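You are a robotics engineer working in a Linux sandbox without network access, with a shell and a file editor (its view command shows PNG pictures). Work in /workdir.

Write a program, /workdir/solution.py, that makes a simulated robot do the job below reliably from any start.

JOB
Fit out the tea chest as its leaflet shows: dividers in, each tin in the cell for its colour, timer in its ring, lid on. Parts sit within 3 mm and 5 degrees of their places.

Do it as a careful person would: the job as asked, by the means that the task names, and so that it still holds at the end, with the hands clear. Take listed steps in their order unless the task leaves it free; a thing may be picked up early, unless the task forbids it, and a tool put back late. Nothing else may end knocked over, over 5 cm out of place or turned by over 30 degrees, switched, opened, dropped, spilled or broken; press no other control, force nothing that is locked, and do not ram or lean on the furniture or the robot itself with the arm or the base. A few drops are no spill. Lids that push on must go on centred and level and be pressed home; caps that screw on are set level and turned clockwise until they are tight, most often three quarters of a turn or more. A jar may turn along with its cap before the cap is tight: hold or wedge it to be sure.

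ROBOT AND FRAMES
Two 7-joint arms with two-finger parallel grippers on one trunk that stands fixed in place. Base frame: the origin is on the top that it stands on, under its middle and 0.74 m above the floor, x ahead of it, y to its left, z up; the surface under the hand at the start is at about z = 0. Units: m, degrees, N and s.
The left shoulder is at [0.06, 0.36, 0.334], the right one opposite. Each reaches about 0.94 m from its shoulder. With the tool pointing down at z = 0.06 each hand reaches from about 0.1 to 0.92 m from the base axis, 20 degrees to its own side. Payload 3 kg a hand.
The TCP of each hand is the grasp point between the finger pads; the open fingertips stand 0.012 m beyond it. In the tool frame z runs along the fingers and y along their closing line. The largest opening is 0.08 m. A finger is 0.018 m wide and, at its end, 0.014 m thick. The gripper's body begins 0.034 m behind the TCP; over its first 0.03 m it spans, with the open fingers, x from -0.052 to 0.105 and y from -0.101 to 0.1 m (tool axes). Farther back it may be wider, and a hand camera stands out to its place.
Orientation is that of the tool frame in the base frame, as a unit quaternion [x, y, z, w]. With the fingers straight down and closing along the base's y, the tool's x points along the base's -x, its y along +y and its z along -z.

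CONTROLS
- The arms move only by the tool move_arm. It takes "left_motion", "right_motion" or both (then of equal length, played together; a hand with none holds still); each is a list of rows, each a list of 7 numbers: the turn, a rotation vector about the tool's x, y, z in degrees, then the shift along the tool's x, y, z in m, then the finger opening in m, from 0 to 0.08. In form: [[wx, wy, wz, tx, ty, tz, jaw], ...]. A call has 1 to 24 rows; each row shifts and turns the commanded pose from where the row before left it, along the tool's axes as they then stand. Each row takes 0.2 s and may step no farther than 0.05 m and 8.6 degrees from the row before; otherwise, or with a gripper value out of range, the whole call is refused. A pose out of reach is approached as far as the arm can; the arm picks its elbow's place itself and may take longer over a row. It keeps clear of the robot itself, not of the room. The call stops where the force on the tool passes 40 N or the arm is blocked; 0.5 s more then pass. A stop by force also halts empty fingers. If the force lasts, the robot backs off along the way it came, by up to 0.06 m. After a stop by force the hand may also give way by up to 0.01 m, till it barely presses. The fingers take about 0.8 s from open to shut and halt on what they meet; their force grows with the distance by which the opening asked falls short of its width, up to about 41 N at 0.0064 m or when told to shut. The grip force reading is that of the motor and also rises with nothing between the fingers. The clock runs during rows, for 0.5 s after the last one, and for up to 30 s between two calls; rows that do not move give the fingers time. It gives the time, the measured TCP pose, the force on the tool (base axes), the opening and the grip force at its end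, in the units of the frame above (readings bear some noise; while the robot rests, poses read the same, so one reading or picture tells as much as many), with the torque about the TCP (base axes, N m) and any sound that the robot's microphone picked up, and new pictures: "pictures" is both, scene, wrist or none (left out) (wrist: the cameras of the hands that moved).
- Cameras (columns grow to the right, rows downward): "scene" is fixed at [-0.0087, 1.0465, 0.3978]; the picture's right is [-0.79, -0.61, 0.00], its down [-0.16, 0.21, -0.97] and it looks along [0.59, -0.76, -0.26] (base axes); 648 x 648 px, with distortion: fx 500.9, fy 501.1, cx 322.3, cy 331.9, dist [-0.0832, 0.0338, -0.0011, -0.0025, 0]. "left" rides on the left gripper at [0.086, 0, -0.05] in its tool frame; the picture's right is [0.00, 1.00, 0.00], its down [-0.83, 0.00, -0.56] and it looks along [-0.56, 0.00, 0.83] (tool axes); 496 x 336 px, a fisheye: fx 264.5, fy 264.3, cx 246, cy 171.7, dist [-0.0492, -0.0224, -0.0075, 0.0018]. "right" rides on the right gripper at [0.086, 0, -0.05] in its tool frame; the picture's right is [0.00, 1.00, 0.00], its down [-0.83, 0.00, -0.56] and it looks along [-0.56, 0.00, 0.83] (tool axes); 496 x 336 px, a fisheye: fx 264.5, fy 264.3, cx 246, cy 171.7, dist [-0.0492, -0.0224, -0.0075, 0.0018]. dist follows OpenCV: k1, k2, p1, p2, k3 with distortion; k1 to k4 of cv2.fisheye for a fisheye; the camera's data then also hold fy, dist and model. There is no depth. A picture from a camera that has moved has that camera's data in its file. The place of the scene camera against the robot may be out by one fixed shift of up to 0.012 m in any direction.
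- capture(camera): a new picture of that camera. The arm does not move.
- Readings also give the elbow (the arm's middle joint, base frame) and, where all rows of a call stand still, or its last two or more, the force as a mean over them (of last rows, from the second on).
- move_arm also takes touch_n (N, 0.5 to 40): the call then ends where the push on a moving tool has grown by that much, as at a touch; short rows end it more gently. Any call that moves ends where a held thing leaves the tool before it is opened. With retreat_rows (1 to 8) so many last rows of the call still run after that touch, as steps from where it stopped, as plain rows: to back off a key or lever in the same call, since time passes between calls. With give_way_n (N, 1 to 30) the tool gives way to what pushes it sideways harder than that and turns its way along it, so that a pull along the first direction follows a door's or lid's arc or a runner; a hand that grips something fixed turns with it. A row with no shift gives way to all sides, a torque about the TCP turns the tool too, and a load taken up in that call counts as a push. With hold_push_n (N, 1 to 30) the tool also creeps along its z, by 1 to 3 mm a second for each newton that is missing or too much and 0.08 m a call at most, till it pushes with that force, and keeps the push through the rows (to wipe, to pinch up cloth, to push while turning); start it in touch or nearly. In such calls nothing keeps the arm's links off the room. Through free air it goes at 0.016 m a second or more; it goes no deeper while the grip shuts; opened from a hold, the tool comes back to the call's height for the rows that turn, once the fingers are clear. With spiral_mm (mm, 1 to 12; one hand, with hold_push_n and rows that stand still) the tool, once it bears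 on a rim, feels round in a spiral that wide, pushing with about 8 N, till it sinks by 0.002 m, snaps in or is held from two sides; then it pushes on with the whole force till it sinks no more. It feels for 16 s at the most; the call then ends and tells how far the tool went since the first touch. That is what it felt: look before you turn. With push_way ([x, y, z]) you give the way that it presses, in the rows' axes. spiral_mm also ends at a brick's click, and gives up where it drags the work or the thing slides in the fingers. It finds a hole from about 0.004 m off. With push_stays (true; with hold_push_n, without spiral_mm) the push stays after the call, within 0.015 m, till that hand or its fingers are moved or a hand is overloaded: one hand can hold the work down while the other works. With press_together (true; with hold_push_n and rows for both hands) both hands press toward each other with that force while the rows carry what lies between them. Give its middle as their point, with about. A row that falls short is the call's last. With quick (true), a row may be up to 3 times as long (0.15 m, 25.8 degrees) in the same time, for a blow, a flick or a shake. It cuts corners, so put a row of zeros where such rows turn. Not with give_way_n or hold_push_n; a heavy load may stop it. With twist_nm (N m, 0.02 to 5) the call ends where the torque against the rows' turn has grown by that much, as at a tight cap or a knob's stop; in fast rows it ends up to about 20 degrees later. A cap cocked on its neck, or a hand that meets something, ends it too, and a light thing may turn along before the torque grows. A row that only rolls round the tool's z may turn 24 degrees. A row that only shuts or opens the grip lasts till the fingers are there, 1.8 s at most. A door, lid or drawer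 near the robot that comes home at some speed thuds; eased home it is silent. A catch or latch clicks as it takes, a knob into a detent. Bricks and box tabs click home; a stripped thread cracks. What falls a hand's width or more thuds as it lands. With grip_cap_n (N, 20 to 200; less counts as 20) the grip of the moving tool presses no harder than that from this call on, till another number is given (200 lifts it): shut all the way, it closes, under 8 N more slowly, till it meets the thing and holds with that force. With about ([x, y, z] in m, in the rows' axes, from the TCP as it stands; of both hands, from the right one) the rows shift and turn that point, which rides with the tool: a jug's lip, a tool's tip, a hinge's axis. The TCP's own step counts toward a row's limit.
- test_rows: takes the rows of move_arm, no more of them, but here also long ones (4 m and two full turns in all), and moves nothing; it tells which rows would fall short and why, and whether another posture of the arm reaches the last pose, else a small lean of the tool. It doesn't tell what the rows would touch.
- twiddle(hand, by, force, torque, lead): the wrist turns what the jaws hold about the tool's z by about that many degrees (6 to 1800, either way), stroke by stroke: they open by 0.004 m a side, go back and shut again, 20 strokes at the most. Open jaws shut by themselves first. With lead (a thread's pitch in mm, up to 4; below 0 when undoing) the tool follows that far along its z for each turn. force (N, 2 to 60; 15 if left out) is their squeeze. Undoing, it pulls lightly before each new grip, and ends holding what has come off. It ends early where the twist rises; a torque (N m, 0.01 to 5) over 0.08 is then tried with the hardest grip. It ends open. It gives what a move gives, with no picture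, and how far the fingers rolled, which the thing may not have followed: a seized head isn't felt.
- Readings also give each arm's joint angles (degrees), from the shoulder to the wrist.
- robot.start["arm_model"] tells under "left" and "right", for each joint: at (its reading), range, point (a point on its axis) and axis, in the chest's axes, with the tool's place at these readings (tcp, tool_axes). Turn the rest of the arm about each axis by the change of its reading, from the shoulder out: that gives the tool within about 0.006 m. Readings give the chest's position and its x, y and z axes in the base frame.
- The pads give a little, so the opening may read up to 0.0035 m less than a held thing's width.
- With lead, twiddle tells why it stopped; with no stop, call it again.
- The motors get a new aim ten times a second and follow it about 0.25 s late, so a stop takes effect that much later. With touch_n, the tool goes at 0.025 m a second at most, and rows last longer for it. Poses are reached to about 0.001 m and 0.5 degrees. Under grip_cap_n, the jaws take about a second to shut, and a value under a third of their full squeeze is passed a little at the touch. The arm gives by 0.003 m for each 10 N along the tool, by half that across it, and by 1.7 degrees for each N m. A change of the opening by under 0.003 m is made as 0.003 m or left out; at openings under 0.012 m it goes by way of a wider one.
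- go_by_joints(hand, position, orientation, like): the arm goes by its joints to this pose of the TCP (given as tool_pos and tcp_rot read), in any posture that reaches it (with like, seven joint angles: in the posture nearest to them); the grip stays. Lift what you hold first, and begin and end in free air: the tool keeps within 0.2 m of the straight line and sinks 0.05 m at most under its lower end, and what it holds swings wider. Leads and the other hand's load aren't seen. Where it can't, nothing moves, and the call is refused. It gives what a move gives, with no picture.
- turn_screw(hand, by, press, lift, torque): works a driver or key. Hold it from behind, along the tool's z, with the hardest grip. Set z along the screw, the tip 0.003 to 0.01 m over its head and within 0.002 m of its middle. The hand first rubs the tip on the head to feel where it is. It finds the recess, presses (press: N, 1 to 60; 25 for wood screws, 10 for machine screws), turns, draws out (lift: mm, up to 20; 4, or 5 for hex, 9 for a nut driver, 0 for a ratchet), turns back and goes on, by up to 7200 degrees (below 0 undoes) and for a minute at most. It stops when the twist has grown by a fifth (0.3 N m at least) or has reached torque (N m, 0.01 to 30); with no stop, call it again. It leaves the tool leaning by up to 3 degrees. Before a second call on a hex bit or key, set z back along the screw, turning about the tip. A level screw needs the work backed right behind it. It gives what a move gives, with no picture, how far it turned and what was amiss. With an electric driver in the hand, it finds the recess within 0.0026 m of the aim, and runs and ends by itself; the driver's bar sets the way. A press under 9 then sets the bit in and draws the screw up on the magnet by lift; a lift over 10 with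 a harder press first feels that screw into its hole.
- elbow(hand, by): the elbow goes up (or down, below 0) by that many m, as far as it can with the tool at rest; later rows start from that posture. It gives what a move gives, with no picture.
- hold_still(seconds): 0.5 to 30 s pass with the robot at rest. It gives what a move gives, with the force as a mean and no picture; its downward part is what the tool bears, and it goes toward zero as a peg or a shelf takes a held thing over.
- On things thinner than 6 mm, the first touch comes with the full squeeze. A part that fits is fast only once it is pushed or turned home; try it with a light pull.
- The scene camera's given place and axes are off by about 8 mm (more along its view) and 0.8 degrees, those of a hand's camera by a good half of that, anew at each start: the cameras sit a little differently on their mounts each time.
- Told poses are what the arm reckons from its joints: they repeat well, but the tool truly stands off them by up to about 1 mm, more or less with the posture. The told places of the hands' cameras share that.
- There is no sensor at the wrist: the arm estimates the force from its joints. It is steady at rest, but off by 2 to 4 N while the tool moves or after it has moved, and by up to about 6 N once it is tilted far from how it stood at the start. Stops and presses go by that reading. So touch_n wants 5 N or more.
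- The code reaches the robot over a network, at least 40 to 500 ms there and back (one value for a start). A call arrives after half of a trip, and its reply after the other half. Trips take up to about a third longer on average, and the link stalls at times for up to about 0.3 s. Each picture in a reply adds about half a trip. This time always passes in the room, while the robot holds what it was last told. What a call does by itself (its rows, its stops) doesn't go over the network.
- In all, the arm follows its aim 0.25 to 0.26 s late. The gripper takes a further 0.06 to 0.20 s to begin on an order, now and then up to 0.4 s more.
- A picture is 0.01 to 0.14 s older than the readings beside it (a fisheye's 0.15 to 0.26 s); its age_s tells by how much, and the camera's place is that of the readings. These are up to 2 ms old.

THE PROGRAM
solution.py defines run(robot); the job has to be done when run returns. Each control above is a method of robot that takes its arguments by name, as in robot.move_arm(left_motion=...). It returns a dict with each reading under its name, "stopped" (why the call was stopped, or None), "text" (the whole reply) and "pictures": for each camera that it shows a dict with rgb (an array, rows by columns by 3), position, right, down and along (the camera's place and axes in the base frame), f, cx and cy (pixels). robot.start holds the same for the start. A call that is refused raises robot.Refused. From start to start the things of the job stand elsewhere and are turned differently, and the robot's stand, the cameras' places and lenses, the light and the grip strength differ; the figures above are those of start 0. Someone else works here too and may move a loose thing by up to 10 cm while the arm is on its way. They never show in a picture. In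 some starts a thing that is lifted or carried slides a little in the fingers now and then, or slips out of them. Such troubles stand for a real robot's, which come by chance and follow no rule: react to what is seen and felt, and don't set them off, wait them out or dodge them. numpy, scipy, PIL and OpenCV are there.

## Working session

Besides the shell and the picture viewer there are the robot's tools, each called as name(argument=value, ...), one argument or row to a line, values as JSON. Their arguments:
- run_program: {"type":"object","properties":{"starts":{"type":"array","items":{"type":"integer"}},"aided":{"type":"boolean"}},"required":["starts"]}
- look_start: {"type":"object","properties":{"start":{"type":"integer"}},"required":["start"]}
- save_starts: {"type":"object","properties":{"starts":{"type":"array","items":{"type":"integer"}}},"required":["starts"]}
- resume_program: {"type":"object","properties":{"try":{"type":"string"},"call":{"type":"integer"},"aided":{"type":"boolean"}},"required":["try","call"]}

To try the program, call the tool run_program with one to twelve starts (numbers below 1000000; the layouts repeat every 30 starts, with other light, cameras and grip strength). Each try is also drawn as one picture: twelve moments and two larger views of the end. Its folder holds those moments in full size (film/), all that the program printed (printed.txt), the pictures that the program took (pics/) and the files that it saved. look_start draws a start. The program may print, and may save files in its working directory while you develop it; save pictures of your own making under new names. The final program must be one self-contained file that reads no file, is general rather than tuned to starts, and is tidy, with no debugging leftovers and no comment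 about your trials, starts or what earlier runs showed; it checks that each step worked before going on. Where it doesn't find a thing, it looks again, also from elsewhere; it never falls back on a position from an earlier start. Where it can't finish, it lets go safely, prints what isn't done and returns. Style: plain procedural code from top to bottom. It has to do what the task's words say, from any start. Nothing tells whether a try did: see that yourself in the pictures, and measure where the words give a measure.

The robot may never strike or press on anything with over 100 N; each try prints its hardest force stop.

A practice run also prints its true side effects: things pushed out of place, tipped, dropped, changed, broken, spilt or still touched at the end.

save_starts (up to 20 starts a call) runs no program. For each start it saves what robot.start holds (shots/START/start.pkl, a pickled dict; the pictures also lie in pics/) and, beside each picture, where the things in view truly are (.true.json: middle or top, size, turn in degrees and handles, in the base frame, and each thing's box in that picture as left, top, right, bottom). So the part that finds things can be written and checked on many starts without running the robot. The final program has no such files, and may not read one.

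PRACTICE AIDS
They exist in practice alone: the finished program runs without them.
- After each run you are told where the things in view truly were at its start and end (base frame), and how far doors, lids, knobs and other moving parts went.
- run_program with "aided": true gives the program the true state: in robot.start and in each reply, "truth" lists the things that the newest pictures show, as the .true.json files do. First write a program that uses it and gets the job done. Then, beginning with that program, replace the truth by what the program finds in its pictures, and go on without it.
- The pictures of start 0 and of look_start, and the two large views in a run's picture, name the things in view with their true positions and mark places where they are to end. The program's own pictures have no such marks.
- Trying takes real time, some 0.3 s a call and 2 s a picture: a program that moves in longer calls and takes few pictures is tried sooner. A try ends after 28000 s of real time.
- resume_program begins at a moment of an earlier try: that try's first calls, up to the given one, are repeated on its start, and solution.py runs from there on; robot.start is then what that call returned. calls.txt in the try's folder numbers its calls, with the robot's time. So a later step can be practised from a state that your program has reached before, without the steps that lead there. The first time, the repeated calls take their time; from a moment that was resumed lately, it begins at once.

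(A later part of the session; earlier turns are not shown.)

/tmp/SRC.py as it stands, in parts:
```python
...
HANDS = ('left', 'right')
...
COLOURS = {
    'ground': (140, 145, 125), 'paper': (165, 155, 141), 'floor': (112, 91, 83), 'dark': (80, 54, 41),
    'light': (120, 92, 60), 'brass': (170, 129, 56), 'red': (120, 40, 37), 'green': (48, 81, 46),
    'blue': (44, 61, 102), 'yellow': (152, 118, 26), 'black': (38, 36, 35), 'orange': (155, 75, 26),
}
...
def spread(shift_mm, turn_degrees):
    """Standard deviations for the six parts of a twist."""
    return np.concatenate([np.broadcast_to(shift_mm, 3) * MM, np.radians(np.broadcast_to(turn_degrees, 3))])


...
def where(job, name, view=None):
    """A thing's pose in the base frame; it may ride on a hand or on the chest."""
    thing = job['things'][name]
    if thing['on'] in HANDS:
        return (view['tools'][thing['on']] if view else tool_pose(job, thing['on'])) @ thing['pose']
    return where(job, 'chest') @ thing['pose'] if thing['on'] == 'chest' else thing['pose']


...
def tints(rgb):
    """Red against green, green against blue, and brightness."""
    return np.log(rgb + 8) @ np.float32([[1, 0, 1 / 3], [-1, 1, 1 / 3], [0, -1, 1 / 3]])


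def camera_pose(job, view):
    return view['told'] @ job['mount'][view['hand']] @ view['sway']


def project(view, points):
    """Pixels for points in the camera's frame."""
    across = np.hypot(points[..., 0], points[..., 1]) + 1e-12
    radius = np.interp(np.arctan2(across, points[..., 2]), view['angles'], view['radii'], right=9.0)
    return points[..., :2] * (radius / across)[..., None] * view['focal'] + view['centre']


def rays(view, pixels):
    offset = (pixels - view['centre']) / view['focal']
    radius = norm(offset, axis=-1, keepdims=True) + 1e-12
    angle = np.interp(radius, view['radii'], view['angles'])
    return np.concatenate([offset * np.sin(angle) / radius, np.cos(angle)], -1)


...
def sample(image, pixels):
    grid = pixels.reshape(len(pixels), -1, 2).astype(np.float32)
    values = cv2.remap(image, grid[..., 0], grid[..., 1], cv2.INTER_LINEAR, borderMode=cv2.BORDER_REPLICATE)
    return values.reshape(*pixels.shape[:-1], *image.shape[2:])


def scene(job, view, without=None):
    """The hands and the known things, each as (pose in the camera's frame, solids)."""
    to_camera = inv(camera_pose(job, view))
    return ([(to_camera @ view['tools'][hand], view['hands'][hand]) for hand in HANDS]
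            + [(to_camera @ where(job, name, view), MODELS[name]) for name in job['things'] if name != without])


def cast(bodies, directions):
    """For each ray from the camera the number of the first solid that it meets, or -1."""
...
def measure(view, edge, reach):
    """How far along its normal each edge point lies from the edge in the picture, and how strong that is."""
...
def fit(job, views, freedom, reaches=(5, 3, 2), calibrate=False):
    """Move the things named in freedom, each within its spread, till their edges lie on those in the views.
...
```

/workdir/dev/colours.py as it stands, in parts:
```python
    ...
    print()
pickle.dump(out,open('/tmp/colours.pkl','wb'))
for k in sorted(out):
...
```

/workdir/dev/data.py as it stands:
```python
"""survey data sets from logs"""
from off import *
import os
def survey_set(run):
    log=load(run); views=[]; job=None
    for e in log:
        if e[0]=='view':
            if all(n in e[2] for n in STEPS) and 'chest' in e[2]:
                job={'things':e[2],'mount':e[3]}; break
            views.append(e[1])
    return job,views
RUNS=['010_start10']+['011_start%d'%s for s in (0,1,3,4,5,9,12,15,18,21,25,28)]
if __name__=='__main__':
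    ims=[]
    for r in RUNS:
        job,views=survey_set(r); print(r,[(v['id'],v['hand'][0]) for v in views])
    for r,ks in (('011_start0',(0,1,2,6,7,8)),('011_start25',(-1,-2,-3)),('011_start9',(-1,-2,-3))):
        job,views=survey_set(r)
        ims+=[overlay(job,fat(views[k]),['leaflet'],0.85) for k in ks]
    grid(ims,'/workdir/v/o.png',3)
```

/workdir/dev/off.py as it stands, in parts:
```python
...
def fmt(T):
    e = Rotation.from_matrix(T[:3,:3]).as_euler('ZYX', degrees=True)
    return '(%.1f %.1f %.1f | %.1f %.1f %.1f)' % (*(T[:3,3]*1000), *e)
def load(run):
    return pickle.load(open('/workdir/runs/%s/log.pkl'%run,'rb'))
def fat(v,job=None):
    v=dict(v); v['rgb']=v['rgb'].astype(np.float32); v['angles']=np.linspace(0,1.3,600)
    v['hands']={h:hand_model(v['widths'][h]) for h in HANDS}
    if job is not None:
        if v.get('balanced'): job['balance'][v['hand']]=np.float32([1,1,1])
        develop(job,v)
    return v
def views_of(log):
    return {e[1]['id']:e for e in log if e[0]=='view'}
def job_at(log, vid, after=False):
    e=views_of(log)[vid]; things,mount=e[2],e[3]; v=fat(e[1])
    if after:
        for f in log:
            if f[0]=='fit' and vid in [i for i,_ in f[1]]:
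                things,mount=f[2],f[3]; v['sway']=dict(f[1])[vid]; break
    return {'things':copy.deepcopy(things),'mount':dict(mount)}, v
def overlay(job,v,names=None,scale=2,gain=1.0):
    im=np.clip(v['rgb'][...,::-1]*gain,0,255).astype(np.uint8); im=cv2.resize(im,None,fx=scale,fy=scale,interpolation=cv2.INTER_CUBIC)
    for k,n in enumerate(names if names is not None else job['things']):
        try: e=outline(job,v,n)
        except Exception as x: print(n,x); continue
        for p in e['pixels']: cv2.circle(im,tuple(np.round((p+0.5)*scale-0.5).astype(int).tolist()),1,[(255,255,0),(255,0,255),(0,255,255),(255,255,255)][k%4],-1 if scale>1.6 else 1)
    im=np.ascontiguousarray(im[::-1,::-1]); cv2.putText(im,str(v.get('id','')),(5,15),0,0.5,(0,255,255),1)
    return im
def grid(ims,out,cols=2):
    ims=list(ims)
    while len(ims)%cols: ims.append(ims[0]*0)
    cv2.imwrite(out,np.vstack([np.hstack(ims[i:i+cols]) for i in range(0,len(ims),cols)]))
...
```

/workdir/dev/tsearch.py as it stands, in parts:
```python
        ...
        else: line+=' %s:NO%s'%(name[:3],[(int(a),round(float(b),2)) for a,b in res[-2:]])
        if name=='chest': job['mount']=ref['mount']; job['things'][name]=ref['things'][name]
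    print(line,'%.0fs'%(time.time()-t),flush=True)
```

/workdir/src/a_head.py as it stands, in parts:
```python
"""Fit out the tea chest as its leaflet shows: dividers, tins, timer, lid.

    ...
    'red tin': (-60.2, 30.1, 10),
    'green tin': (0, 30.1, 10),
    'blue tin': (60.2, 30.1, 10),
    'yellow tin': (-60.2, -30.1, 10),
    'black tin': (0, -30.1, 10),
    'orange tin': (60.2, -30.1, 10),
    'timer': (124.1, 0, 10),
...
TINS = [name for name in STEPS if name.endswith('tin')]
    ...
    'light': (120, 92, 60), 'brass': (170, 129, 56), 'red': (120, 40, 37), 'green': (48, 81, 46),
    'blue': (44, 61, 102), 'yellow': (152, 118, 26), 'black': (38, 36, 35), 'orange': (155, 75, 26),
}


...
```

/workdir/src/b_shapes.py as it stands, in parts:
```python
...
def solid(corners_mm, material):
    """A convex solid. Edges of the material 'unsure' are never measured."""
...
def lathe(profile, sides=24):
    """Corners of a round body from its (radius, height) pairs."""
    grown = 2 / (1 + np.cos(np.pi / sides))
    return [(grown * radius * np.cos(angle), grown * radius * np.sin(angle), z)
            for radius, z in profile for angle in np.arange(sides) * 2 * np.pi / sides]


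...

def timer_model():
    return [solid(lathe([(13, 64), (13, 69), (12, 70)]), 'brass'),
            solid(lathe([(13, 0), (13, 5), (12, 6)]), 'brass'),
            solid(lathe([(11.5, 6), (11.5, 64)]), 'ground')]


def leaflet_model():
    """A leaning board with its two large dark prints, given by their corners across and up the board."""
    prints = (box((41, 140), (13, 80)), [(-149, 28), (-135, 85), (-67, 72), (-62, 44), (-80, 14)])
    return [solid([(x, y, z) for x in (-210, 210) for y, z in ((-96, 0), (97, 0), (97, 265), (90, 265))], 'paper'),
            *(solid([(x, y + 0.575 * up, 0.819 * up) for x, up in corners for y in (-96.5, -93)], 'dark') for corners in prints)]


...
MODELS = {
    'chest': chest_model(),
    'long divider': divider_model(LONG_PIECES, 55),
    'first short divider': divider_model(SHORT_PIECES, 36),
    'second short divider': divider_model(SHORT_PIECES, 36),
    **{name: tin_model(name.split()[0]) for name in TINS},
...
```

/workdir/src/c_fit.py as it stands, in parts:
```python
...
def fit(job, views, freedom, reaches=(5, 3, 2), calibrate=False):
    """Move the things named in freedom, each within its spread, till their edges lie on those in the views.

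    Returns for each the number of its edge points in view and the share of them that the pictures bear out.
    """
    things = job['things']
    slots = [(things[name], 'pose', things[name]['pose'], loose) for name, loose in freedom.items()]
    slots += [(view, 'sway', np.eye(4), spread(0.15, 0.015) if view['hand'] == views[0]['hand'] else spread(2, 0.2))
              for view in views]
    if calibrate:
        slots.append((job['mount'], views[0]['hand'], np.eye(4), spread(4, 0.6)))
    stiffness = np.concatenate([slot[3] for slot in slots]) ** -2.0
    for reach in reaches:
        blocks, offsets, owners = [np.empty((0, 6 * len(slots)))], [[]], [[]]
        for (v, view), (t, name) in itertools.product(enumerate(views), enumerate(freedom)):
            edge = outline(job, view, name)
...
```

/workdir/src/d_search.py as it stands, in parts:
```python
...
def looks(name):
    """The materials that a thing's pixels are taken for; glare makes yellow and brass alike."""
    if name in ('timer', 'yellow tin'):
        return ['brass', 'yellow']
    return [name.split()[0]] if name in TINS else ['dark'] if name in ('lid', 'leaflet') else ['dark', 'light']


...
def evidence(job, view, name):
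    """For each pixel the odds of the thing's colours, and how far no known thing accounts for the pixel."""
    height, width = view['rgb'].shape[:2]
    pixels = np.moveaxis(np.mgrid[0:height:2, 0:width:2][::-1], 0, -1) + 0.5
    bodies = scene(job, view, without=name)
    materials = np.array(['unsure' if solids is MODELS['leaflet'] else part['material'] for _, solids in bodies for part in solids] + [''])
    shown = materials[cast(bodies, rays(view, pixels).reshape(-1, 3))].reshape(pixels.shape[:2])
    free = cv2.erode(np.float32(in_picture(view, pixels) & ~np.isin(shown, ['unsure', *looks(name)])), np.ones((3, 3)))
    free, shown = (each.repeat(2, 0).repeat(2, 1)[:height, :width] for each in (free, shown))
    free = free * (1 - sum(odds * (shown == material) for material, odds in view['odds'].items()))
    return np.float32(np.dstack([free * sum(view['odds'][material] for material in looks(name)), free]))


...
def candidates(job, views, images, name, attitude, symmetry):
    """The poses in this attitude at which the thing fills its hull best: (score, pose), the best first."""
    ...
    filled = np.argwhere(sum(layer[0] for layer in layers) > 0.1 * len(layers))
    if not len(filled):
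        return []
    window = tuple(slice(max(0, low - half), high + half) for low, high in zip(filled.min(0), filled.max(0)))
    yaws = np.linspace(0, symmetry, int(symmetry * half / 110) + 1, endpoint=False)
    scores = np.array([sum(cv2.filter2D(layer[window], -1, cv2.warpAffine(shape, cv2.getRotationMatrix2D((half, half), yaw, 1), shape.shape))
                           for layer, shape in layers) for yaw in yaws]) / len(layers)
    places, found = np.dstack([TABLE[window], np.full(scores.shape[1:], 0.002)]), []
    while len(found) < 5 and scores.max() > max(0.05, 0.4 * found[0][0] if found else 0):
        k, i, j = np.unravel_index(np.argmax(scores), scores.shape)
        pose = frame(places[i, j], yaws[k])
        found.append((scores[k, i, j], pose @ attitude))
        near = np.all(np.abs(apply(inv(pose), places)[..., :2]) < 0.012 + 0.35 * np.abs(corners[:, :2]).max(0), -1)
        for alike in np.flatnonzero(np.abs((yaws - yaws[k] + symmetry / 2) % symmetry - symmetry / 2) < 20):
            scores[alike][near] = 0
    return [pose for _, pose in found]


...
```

```bash
cd /workdir && sed -i 's/prints = (box((41, 140), (13, 80)), /prints = ([(41, 13), (41, 80), (140, 80), (140, 13)], /' src/b_shapes.py && cd dev && (OMP_NUM_THREADS=1 python tsearch.py 0 7 > /tmp/1.txt 2>&1 & OMP_NUM_THREADS=1 python tsearch.py 7 13 > /tmp/2.txt 2>&1; wait; cat /tmp/1.txt /tmp/2.txt)
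```

```text
start10 che(8,0,0) 0.78 lea:NO[(900, 0.78), (467, 0.48)] red 0.97 gre 0.95 blu(4,0,2) 0.70 yel 0.86 bla 0.92 ora 0.75 lid 0.83 lon 0.89 fir 0.90 sec 0.93 tim 0.79 20s
start0 che(3,1,1) 0.71 lea:NO[(879, 0.71), (440, 0.5)] red 0.92 gre 0.90 blu 0.90 yel 0.73 bla 0.91 ora 0.85 lid 0.77 lon(124,0,0) 0.67 fir 0.86 sec(88,0,0) 0.87 tim 0.65 22s
start1 che 0.63 lea(6,0,0) 0.58 red 0.88 gre 0.96 blu 0.82 yel 0.86 bla 0.96 ora 0.94 lid 0.83 lon 0.84 fir 0.94 sec 0.86 tim 0.75 22s
start3 che(5,1,1) 0.72 lea(5,0,0) 0.59 red 0.92 gre 0.89 blu 0.98 yel 0.83 bla 0.85 ora 0.88 lid 0.81 lon:NO[(264, 0.54), (0, 0.0)] fir 0.88 sec(86,0,0) 0.89 tim 0.80 24s
start4 che:NO[(55, 0.8), (854, 0.53)] lea:NO[(854, 0.53), (347, 0.53)] red 0.92 gre 0.78 blu 0.94 yel 0.90 bla 0.89 ora 0.91 lid 0.75 lon 0.87 fir 0.89 sec 0.97 tim 0.74 21s
start5 che(6,0,0) 0.64 lea(5,0,0) 0.57 red 0.88 gre 0.99 blu 0.97 yel 0.80 bla 0.93 ora 0.90 lid 0.78 lon(124,0,0) 0.58 fir 0.86 sec(88,0,0) 0.86 tim 0.69 22s
start9 che(11,0,0) 0.64 lea:NO[(930, 0.64), (481, 0.5)] red 0.98 gre 0.87 blu 0.96 yel(1,2,1) 0.85 bla 0.97 ora 0.93 lid 0.78 lon 0.87 fir(7,0,0) 0.81 sec 0.87 tim 0.67 21s
start12 che(3,0,1) 0.87 lea:NO[(872, 0.87), (448, 0.54)] red 0.95 gre 0.90 blu 0.97 yel 0.82 bla 1.00 ora 0.86 lid 0.86 lon 0.87 fir 0.82 sec 0.86 tim 0.69 21s
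start15 che 0.80 lea(5,0,0) 0.56 red 0.95 gre 0.98 blu 0.94 yel 0.91 bla 0.98 ora 0.95 lid 0.78 lon(123,0,0) 0.59 fir 0.88 sec(51,0,0) 0.91 tim 0.70 22s
start18 che(6,0,1) 0.65 lea(5,0,0) 0.62 red 0.94 gre 0.89 blu 0.96 yel 0.92 bla 0.95 ora 0.88 lid 0.79 lon 0.86 fir 0.88 sec 0.85 tim 0.79 22s
start21 che(3,0,0) 0.78 lea(4,0,0) 0.58 red 0.98 gre 0.91 blu 0.93 yel 0.80 bla 0.93 ora 0.90 lid 0.77 lon 0.84 fir 0.91 sec 0.82 tim 0.64 22s
start25 che(8,0,1) 0.56 lea(6,0,0) 0.62 red 0.96 gre 0.93 blu 0.95 yel(4,2,6) 0.75 bla 1.00 ora 0.79 lid 0.80 lon 0.88 fir 0.88 sec 0.91 tim 0.67 21s
start28 che:NO[(57, 0.67), (955, 0.55)] lea(5,0,0) 0.61 red 0.94 gre 0.94 blu 0.96 yel 0.82 bla 0.94 ora 0.88 lid 0.79 lon 0.87 fir 0.91 sec 0.91 tim:NO[(38, 0.53), (37, 0.32)] 23s
```

```bash
cd /workdir && python - <<'P'
s=open('src/b_shapes.py').read()
s=s.replace("""solid([(x, y, z) for x in (-210, 210) for y, z in ((-96, 0), (97, 0), (97, 265), (90, 265))], 'paper'),""","""solid([(x, y, z) for x in (-210, 210) for y, z in ((-96, 0), (97, 0), (97, 265), (90, 265))], 'ground'),""")
open('src/b_shapes.py','w').write(s)
P
cd dev && cat > /tmp/a.py <<'P'
import sys; sys.path.insert(0,'/workdir/dev')
from data import *
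ims=[]
for r in ('011_start0','011_start3','011_start15'):
    ref,views=survey_set(r); job={'things':{k:v for k,v in ref['things'].items() if 'divider' not in k},'mount':ref['mount'],'balance':{}}
    views=[fat(v,job) for v in views]; vs=views[-3:]; name='long divider'
    E=[evidence(job,v,name) for v in vs]
    print(r,fmt(where(ref,name)),[fmt(p) for p in candidates(job,vs,E,name,np.eye(4),180)])
    for v,e in zip(vs,E):
        im=np.clip(v['rgb'][...,::-1]*(0.5+0.5*e[...,1:]),0,255); im[...,0]=im[...,0]*(1-e[...,0])+255*e[...,0]
        ims.append(cv2.resize(im.astype(np.uint8)[::-1,::-1],None,fx=.87,fy=.87))
grid(ims,'/workdir/v/o.png',3)
P
python /tmp/a.py
```

```text
011_start0 (213.3 -308.0 4.0 | -76.6 -0.0 0.0) ['(249.0 -243.0 2.0 | 103.7 0.0 0.0)', '(261.0 -291.0 2.0 | 103.7 0.0 0.0)', '(294.0 -216.0 2.0 | 103.7 0.0 0.0)', '(306.0 -264.0 2.0 | 103.7 0.0 0.0)', '(237.0 -195.0 2.0 | 103.7 0.0 0.0)']
011_start3 (250.7 -408.3 4.2 | -70.9 0.0 -0.0) ['(285.0 -354.0 2.0 | 109.8 0.0 0.0)', '(270.0 -312.0 2.0 | 109.8 0.0 0.0)', '(300.0 -396.0 2.0 | 109.8 0.0 0.0)', '(330.0 -333.0 2.0 | 109.8 0.0 0.0)', '(315.0 -291.0 2.0 | 109.8 0.0 0.0)']
011_start15 (233.0 -381.6 4.0 | -75.6 0.0 0.0) ['(264.0 -300.0 2.0 | 103.7 0.0 0.0)', '(276.0 -351.0 2.0 | 103.7 0.0 0.0)', '(312.0 -288.0 2.0 | 103.7 0.0 0.0)', '(324.0 -336.0 2.0 | 103.7 0.0 0.0)', '(288.0 -396.0 2.0 | 103.7 0.0 0.0)']
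```

View /workdir/v/o.png

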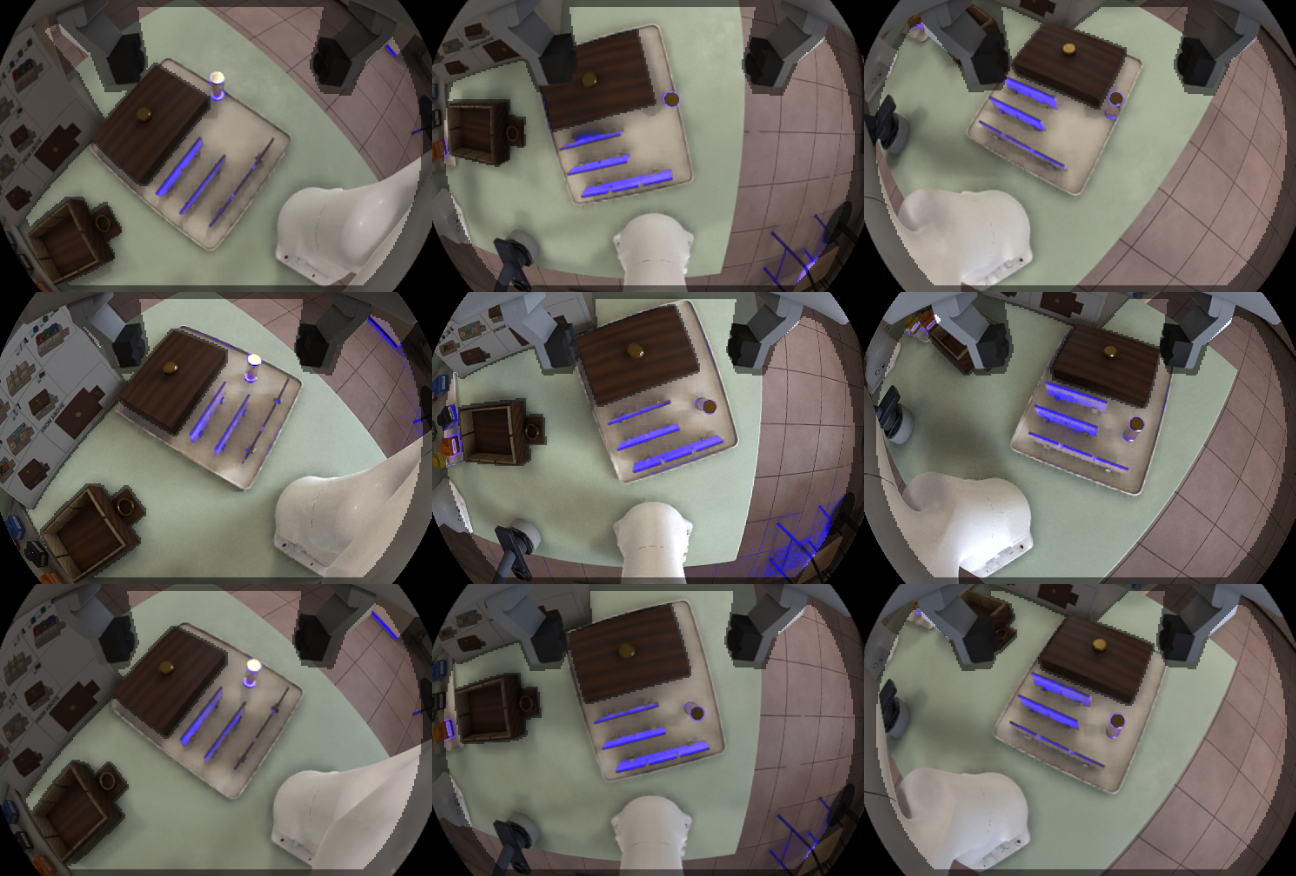

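```bash
cd /workdir && python - <<'P'
s=open('src/d_search.py').read()
s=s.replace("""np.dstack([free * sum(view['odds'][material] for material in looks(name)), free])""","""np.dstack([free * cv2.dilate(sum(view['odds'][material] for material in looks(name)), np.ones((2, 2))), free])""")
s=s.replace("0.012 + 0.35 * np.abs","0.008 + 0.7 * np.abs").replace("while len(found) < 5","while len(found) < 6")
open('src/d_search.py','w').write(s)
s=open('src/c_fit.py').read()
s=s.replace("""spread(0.15, 0.015) if view['hand'] == views[0]['hand'] else spread(2, 0.2))""","""job['slack'][view['hand']] if view['hand'] == views[0]['hand'] else spread(2, 0.2))""")
open('src/c_fit.py','w').write(s)
s=open('dev/tsearch.py').read()
s=s.replace("'balance':{}}","'balance':{},'slack':dict.fromkeys(HANDS,spread(2,0.3))}").replace("job['mount']=ref['mount'];","job['mount']=ref['mount']; job['slack']=dict.fromkeys(HANDS,spread(0.15,0.015)); [v.update(sway=np.eye(4)) for v in views];")
open('dev/tsearch.py','w').write(s)
P
cd dev && (OMP_NUM_THREADS=1 python tsearch.py 0 7 > /tmp/1.txt 2>&1 & OMP_NUM_THREADS=1 python tsearch.py 7 13 > /tmp/2.txt 2>&1; wait; cat /tmp/1.txt /tmp/2.txt)
```

```text
start10 che(6,0,0) 0.91 lea(5,0,0) 0.67 red 0.98 gre 0.94 blu(4,0,2) 0.72 yel 0.83 bla 0.92 ora 0.76 lid 0.83 lon 0.89 fir 0.90 sec 0.93 tim 0.80 20s
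start0 che(3,1,0) 0.86 lea(5,0,0) 0.75 red 0.92 gre 0.89 blu 0.91 yel 0.68 bla 0.91 ora 0.93 lid 0.77 lon 0.86 fir 0.94 sec 0.86 tim 0.66 23s
start1 che(4,0,0) 0.89 lea(5,0,0) 0.67 red 0.88 gre 0.96 blu(1,2,0) 0.86 yel 0.86 bla 0.96 ora 0.95 lid 0.83 lon 0.84 fir 0.95 sec 0.86 tim 0.75 24s
start3 che(4,0,1) 0.90 lea(5,0,0) 0.70 red 0.92 gre 0.89 blu 0.98 yel 0.82 bla 0.83 ora 0.89 lid 0.80 lon 0.88 fir 0.88 sec 0.81 tim 0.80 24s
start4 che(8,0,0) 0.79 lea(5,0,0) 0.70 red 0.91 gre 0.78 blu 0.94 yel 0.91 bla 0.93 ora 0.91 lid 0.75 lon 0.87 fir 0.89 sec 0.96 tim 0.76 21s
start5 che(5,0,0) 0.85 lea(4,0,0) 0.68 red 0.88 gre 0.93 blu 0.97 yel 0.83 bla 0.93 ora 0.84 lid 0.78 lon 0.86 fir 0.93 sec 0.87 tim 0.67 22s
start9 che(8,0,0) 0.93 lea(4,0,0) 0.68 red 0.98 gre 0.87 blu 0.96 yel(1,2,1) 0.86 bla 0.97 ora 0.93 lid 0.78 lon 0.87 fir(7,0,0) 0.82 sec 0.86 tim 0.67 22s
start12 che 0.92 lea(5,1,0) 0.75 red 0.96 gre 0.90 blu 0.98 yel 0.83 bla 1.00 ora 0.85 lid 0.86 lon 0.86 fir 0.82 sec 0.86 tim 0.69 21s
start15 che 0.86 lea(4,1,0) 0.75 red 0.95 gre 0.98 blu 0.94 yel 0.86 bla 0.98 ora 0.96 lid 0.78 lon 0.85 fir 0.92 sec 0.88 tim 0.70 22s
start18 che(5,0,0) 0.87 lea(4,0,0) 0.77 red 0.90 gre 0.89 blu 0.93 yel 0.85 bla 0.95 ora 0.89 lid 0.79 lon 0.86 fir 0.87 sec 0.86 tim 0.80 23s
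start21 che(3,0,0) 0.85 lea(3,1,0) 0.76 red 0.98 gre 0.91 blu 0.94 yel 0.79 bla 0.93 ora 0.90 lid 0.77 lon 0.84 fir 0.91 sec 0.82 tim 0.64 22s
start25 che(7,0,0) 0.84 lea(5,0,0) 0.72 red 0.96 gre 0.92 blu 0.95 yel(4,2,6) 0.82 bla 1.00 ora 0.75 lid 0.80 lon 0.89 fir 0.87 sec 0.89 tim 0.67 22s
start28 che(9,0,0) 0.90 lea(4,0,0) 0.77 red 0.95 gre 0.94 blu 0.96 yel 0.82 bla 0.95 ora 0.94 lid 0.79 lon 0.87 fir 0.91 sec 0.90 tim(3,0,0) 0.56 25s
```

```bash
cd /workdir/dev && python - <<'P'
s=open('off.py').read()
s=s.replace("""    return {'things':copy.deepcopy(things),'mount':dict(mount)}, v""","""    job={'things':copy.deepcopy(things),'mount':dict(mount),'balance':{},'slack':dict.fromkeys(HANDS,spread(0.15,0.015))}
    if not v.get('balanced'):
        first=[e[1] for e in log if e[0]=='view' and e[1]['hand']==v['hand']][0]; fat(first,job)
    sway=v['sway']; v=fat(e[1],job); v['sway']=sway
    return job, v""")
s=s.replace("""def overlay(job,v,names=None,scale=2,gain=1.0):""","""def overlay(job,v,names=None,scale=2,gain=1.0,crop=None):""")
s=s.replace("""        for p in e['pixels']: cv2.circle(im,tuple(np.round((p+0.5)*scale-0.5).astype(int).tolist()),1,[(255,255,0),(255,0,255),(0,255,255),(255,255,255)][k%4],-1 if scale>1.6 else 1)
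""","""        if not len(e['pixels']): continue
        o,st=measure(v,e,2); good=(np.abs(o)<0.8)&(st>0.1)
        for p,g in zip(e['pixels'],good): cv2.circle(im,tuple(np.round((p+0.5)*scale-0.5).astype(int).tolist()),1,[(255,255,0),(0,255,0),(0,255,255),(255,255,255)][k%4] if g else (255,0,255),-1 if scale>1.6 else 1)
    if crop:
        c=(project(v,(inv(camera_pose(job,v))@where(job,names[0],v)@[0,0,0.035,1])[:3])*scale).astype(int)
        im=cv2.getRectSubPix(im,(crop,crop),(float(c[0]),float(c[1])))
""")
open('off.py','w').write(s)
P
cat > /tmp/a.py <<'P'
import sys; sys.path.insert(0,'/workdir/dev')
from data import *
ims=[]
for r,ids in (('011_start0',(422,424,431,440)),('011_start18',(389,391,408,53))):
    log=load(r); V=views_of(log)
    for i in ids:
        if i not in V: i=min(V,key=lambda k:abs(k-i))
        job,v=job_at(log,i,True)
        if 'timer' not in job['things']: job['things']=survey_set(r)[0]['things']
        ims.append(overlay(job,v,['timer'],2.6,1.2,crop=330))
grid(ims,'/workdir/v/o.png',4)
P
python /tmp/a.py
```

```text
(no output)
```

View /workdir/v/o.png

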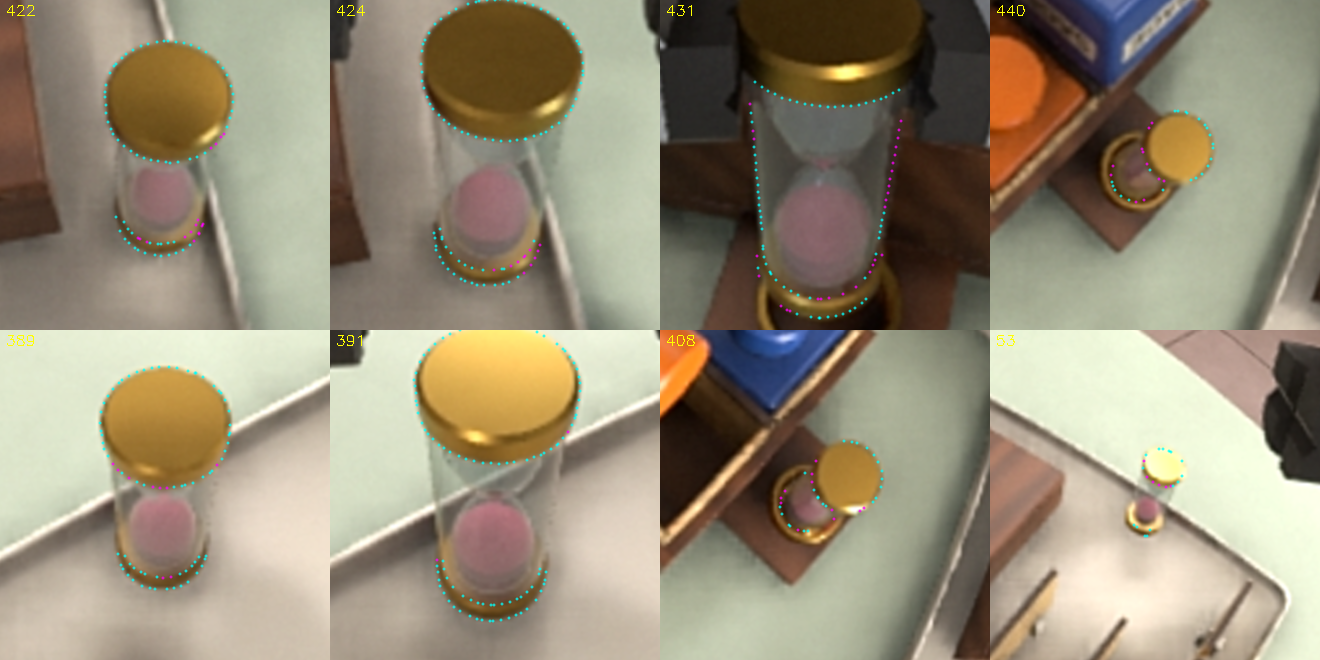

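```bash
cd /workdir && python - <<'P'
s=open('src/b_shapes.py').read()
a=s.index('def timer_model'); b=s.index('def leaflet_model')
s=s[:a]+'''def timer_model():
    """Two caps and the sand; the glass between them hardly shows."""
    return [solid(lathe([(13, 64), (13, 69), (12, 70)]), 'brass'),
            solid(lathe([(12, 0), (13, 1), (13, 6)]), 'brass'),
            solid(lathe([(11, 6), (11, 10)]), 'unsure'),
            solid(lathe([(7, 10), (8.5, 14), (8, 19), (4, 26)]), 'sand')]


'''+s[b:]
open('src/b_shapes.py','w').write(s)
s=open('src/a_head.py').read()
s=s.replace("'orange': (155, 75, 26),\n","'orange': (155, 75, 26),\n    'sand': (150, 105, 115),\n")
open('src/a_head.py','w').write(s)
P
cd dev && cat > /tmp/a.py <<'P'
import sys; sys.path.insert(0,'/workdir/dev')
from data import *
ims=[]
for r,ids in (('011_start0',(422,424,431,440)),('011_start18',(389,391,408,53))):
    log=load(r); V=views_of(log)
    for i in ids:
        if i not in V: i=min(V,key=lambda k:abs(k-i))
        job,v=job_at(log,i,True)
        if 'timer' not in job['things']: job['things']=survey_set(r)[0]['things']
        res=fit(job,[v],{'timer':spread(1,1)},(3,2))
        p=project(v,(inv(camera_pose(job,v))@where(job,'timer',v)@[0,0,0.017,1])[:3]); print(res, sample(cv2.blur(v['rgb'],(3,3)),p[None]).round())
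        ims.append(overlay(job,v,['timer'],2.6,1.2,crop=330))
grid(ims,'/workdir/v/o.png',4)
P
python /tmp/a.py
```

```text
{'timer': (np.int64(74), np.float64(0.8648648648648649))} [[127.  93.  95.]]
{'timer': (np.int64(96), np.float64(0.8541666666666666))} [[128.  92.  95.]]
{'timer': (np.int64(74), np.float64(0.6216216216216216))} [[114.  86.  89.]]
{'timer': (np.int64(19), np.float64(0.8421052631578947))} [[96. 71. 65.]]
{'timer': (np.int64(75), np.float64(0.9066666666666666))} [[133.  96.  97.]]
{'timer': (np.int64(97), np.float64(0.9175257731958762))} [[125.  87.  90.]]
{'timer': (np.int64(19), np.float64(0.7894736842105263))} [[115.  85.  83.]]
{'timer': (np.int64(24), np.float64(0.7083333333333334))} [[139.  90.  95.]]
```

View /workdir/v/o.png

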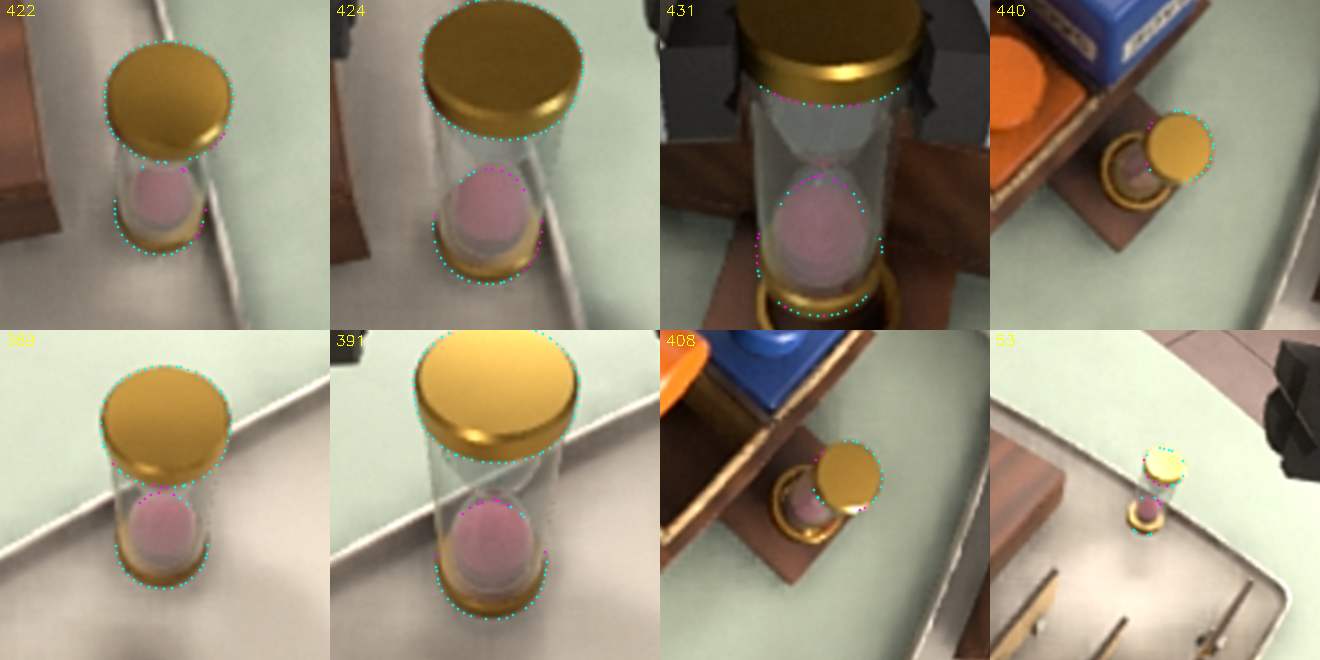

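```bash
cd /workdir && sed -i "s/\[(7, 10), (8.5, 14), (8, 19), (4, 26)\]/[(7, 10), (8.5, 14), (7.7, 18), (3.5, 24)]/" src/b_shapes.py && sed -i "s/'sand': (150, 105, 115)/'sand': (128, 91, 95)/" src/a_head.py && cd dev && cat > /tmp/a.py <<'P'
import sys; sys.path.insert(0,'/workdir/dev')
from data import *
def agreement(job, view, name):
    image = evidence(job, view, name)[::2, ::2]
    pixels = np.moveaxis(np.mgrid[0:image.shape[0], 0:image.shape[1]][::-1], 0, -1) * 2.0
    bodies = [(inv(camera_pose(job, view)) @ where(job, name, view), MODELS[name])] + scene(job, view, without=name)
    met = cast(bodies, rays(view, pixels).reshape(-1, 3)).reshape(pixels.shape[:2])
    own = np.isin(met, [k for k, part in enumerate(MODELS[name]) if part['material'] in looks(name)])
    around = (cv2.dilate(np.float32(own), np.ones((11, 11))) > 0) & ~((met>=0)&(met<len(MODELS[name])))
    odds = sum(view['odds'][m] for m in looks(name))[::2, ::2]
    return odds[own].mean(), image[..., 0][around].sum() / own.sum()
for r in ['010_start10','011_start0','011_start18','011_start28','011_start25','011_start9','011_start3']:
    log=load(r); line=r[4:]
    for e in log:
        if e[0]=='fit' and len(e[4])==2 and e[2][e[4][0]]['on']=='chest':
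            name=e[4][0]; job,v=job_at(log,e[1][0][0],False)
            res=fit(job,[v],{'chest':spread((1.5,1.5,.7),(.2,.2,1)),name:spread((.7,.7,.5),.5)},(4,3,2))
            tr=[t for t in v['truth'] if t['name'].replace(' tea','').replace('sand ','').replace('tea chest ','') in name and 'chest'!=t['name'][-5:]]
            z=max([t['centre'][2] for t in tr if norm(np.array(t['centre'][:2])-where(job,name)[:2,3])<0.04],default=0)
            line+='\n   %-8s z%.3f edges %3d %.2f chest %.2f'%(name[:8],z,*res[name],res['chest'][1])+(' fill %.2f spill %.2f'%agreement(job,v,name) if name in TINS or name=='timer' else '')
    print(line)
P
python /tmp/a.py > /tmp/1.txt; pr -2 -t -w 150 /tmp/1.txt
```

```text
start10									      yellow t z0.078 edges  32 0.22 chest 0.81 fill 0.78 spill 0.60
   long div z0.035 edges  50 0.92 chest 0.77				      black ti z0.067 edges  31 0.00 chest 0.72 fill 0.83 spill 0.38
   first sh z0.035 edges  33 0.82 chest 0.75				      orange t z0.110 edges  24 0.12 chest 0.67 fill 0.29 spill 0.45
   second s z0.035 edges  45 0.71 chest 0.73				      timer    z0.045 edges  19 0.74 chest 0.76 fill 0.78 spill 0.02
   red tin  z0.047 edges  27 0.56 chest 0.77 fill 0.96 spill 0.09	      lid      z0.084 edges 114 0.08 chest 0.00
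   green ti z0.047 edges  19 0.47 chest 0.78 fill 0.97 spill 0.07	   start28
   blue tin z0.047 edges  23 0.48 chest 0.77 fill 0.86 spill 0.05	      long div z0.035 edges  77 0.96 chest 0.80
   yellow t z0.047 edges  16 1.00 chest 0.72 fill 0.98 spill 0.14	      first sh z0.035 edges  39 0.69 chest 0.77
   black ti z0.047 edges  28 0.50 chest 0.75 fill 0.82 spill 0.04	      second s z0.035 edges  45 0.73 chest 0.77
   orange t z0.047 edges  15 0.13 chest 0.75 fill 0.36 spill 0.04	      red tin  z0.047 edges  21 0.67 chest 0.73 fill 0.92 spill 0.10
   lid	    z0.084 edges 113 0.48 chest 0.58				      green ti z0.047 edges  14 0.14 chest 0.75 fill 0.95 spill 0.05
start0									      blue tin z0.047 edges  20 0.45 chest 0.74 fill 0.85 spill 0.03
   long div z0.035 edges  80 0.94 chest 0.83				   start25
   first sh z0.035 edges  44 0.66 chest 0.83				      long div z0.035 edges  80 0.96 chest 0.88
   second s z0.063 edges  49 0.08 chest 0.81				      first sh z0.035 edges  46 0.67 chest 0.87
   red tin  z0.047 edges  32 0.50 chest 0.79 fill 0.95 spill 0.07	      second s z0.035 edges  46 0.83 chest 0.87
   green ti z0.047 edges  22 0.45 chest 0.80 fill 0.93 spill 0.03	      red tin  z0.047 edges  26 0.58 chest 0.81 fill 0.96 spill 0.08
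   blue tin z0.089 edges  18 0.00 chest 0.79 fill 0.82 spill 0.63	   start9
   yellow t z0.047 edges  41 0.61 chest 0.66 fill 0.97 spill 0.13	      long div z0.057 edges  83 0.31 chest 0.73
   black ti z0.047 edges  24 0.46 chest 0.74 fill 0.71 spill 0.04	      first sh z0.083 edges  44 0.14 chest 0.70
   orange t z0.047 edges  27 0.52 chest 0.72 fill 0.31 spill 0.04	      second s z0.083 edges  51 0.22 chest 0.70
   timer    z0.045 edges  19 0.84 chest 0.64 fill 0.80 spill 0.00	      red tin  z0.047 edges  31 0.23 chest 0.71 fill 0.64 spill 0.08
   lid	    z0.060 edges 100 0.03 chest 0.28				      green ti z0.123 edges  18 0.00 chest 0.75 fill 0.26 spill 0.30
start18									      blue tin z0.091 edges  18 0.00 chest 0.74 fill 0.46 spill 0.48
   long div z0.035 edges  84 0.98 chest 0.90				   start3
   first sh z0.035 edges  43 0.79 chest 0.82				      long div z0.058 edges  79 0.27 chest 0.83
   second s z0.035 edges  48 0.77 chest 0.85				      first sh z0.088 edges  40 0.05 chest 0.77
   red tin  z0.047 edges  24 0.50 chest 0.91 fill 0.97 spill 0.06	      second s z0.073 edges  46 0.15 chest 0.75
   green ti z0.047 edges  23 0.57 chest 0.89 fill 0.97 spill 0.07	      red tin  z0.047 edges  67 0.31 chest 0.72 fill 0.57 spill 0.09
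   blue tin z0.047 edges  17 0.29 chest 0.90 fill 0.95 spill 0.06	      green ti z0.096 edges  32 0.03 chest 0.74 fill 0.42 spill 0.42
```

```bash
cd /workdir/dev && cat > /tmp/b.py <<'P'
import sys; sys.path.insert(0,'/workdir/dev')
from data import *
acc={}
for r in ['010_start10','011_start0','011_start18','011_start28','011_start25','011_start9','011_start12','011_start1','011_start5']:
    log=load(r)
    for e in log:
        if e[0]=='fit' and len(e[1])==1 and (e[4][0] in TINS or e[4][0]=='timer'):
            name=e[4][0]; job,v=job_at(log,e[1][0][0],True)
            if job['things'][name]['on']=='chest' and r not in ('010_start10','011_start28','011_start25') and (r,name) not in (('011_start0','orange tin'),): continue
            px=np.moveaxis(np.mgrid[0:84,0:124][::-1],0,-1)*4.0
            bodies = [(inv(camera_pose(job, v)) @ where(job, name, v), MODELS[name])] + scene(job, v, without=name)
            met = cast(bodies, rays(v, px).reshape(-1, 3)).reshape(px.shape[:2])
            own=cv2.erode(np.uint8((met==0)|(met==1)),np.ones((3,3)))>0
            acc.setdefault(name,[]).append(tints(cv2.GaussianBlur(v['rgb'],(0,0),.6))[::4,::4][own])
pickle.dump(acc,open('/tmp/acc.pkl','wb'))
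old=pickle.load(open('/tmp/colours.pkl','rb'))
im=np.full((640,700,3),255,np.uint8); P=lambda t:np.clip(np.column_stack([(t[:,0]+.8)*300,640-(t[:,1]+.8)*240]).astype(int),0,(699,639))
PAL={'red tin':(0,0,255),'green tin':(0,160,0),'blue tin':(255,60,0),'yellow tin':(0,220,220),'black tin':(0,0,0),'orange tin':(0,120,255),'timer':(255,0,255)}
rng=np.random.default_rng(0)
for k,c in (('dark/lid',(60,60,130)),('dark/chest',(0,40,80)),('light/chest',(160,160,0)),('light/divider',(255,200,0))):
    t=tints(np.float32(np.vstack(old[k]))); p=P(t[rng.integers(len(t),size=1500)]); im[p[:,1],p[:,0]]=c
for k,c in PAL.items():
    t=np.vstack([a[rng.integers(len(a),size=200)] for a in acc[k] if len(a)]); p=P(t); im[p[:,1],p[:,0]]=c
    print(k,np.percentile(t,(10,50,90),axis=0).T.round(2).tolist())
for k,c in COLOURS.items():
    p=P(tints(np.float32([c])))[0]; cv2.circle(im,tuple(p.tolist()),4,(0,0,0),1); cv2.putText(im,k,tuple((p+6).tolist()),0,0.4,(0,0,0))
cv2.imwrite('/workdir/v/o.png',im)
P
python /tmp/b.py
```

```text
red tin [[0.6, 0.98, 1.2], [0.01, 0.06, 0.14], [3.59, 4.06, 4.47]]
green tin [[-0.55, -0.43, -0.18], [0.25, 0.49, 0.62], [3.7, 4.11, 4.57]]
blue tin [[-0.37, -0.22, -0.04], [-0.53, -0.44, -0.21], [3.75, 4.13, 4.76]]
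yellow tin [[0.21, 0.24, 0.26], [0.86, 1.21, 1.51], [4.07, 4.42, 4.74]]
black tin [[0.03, 0.06, 0.14], [-0.01, 0.03, 0.14], [3.16, 3.81, 4.57]]
orange tin [[0.45, 0.68, 0.75], [0.27, 0.8, 1.22], [3.78, 4.22, 4.83]]
timer [[0.24, 0.28, 0.33], [0.7, 0.82, 0.94], [3.53, 4.26, 4.77]]
```

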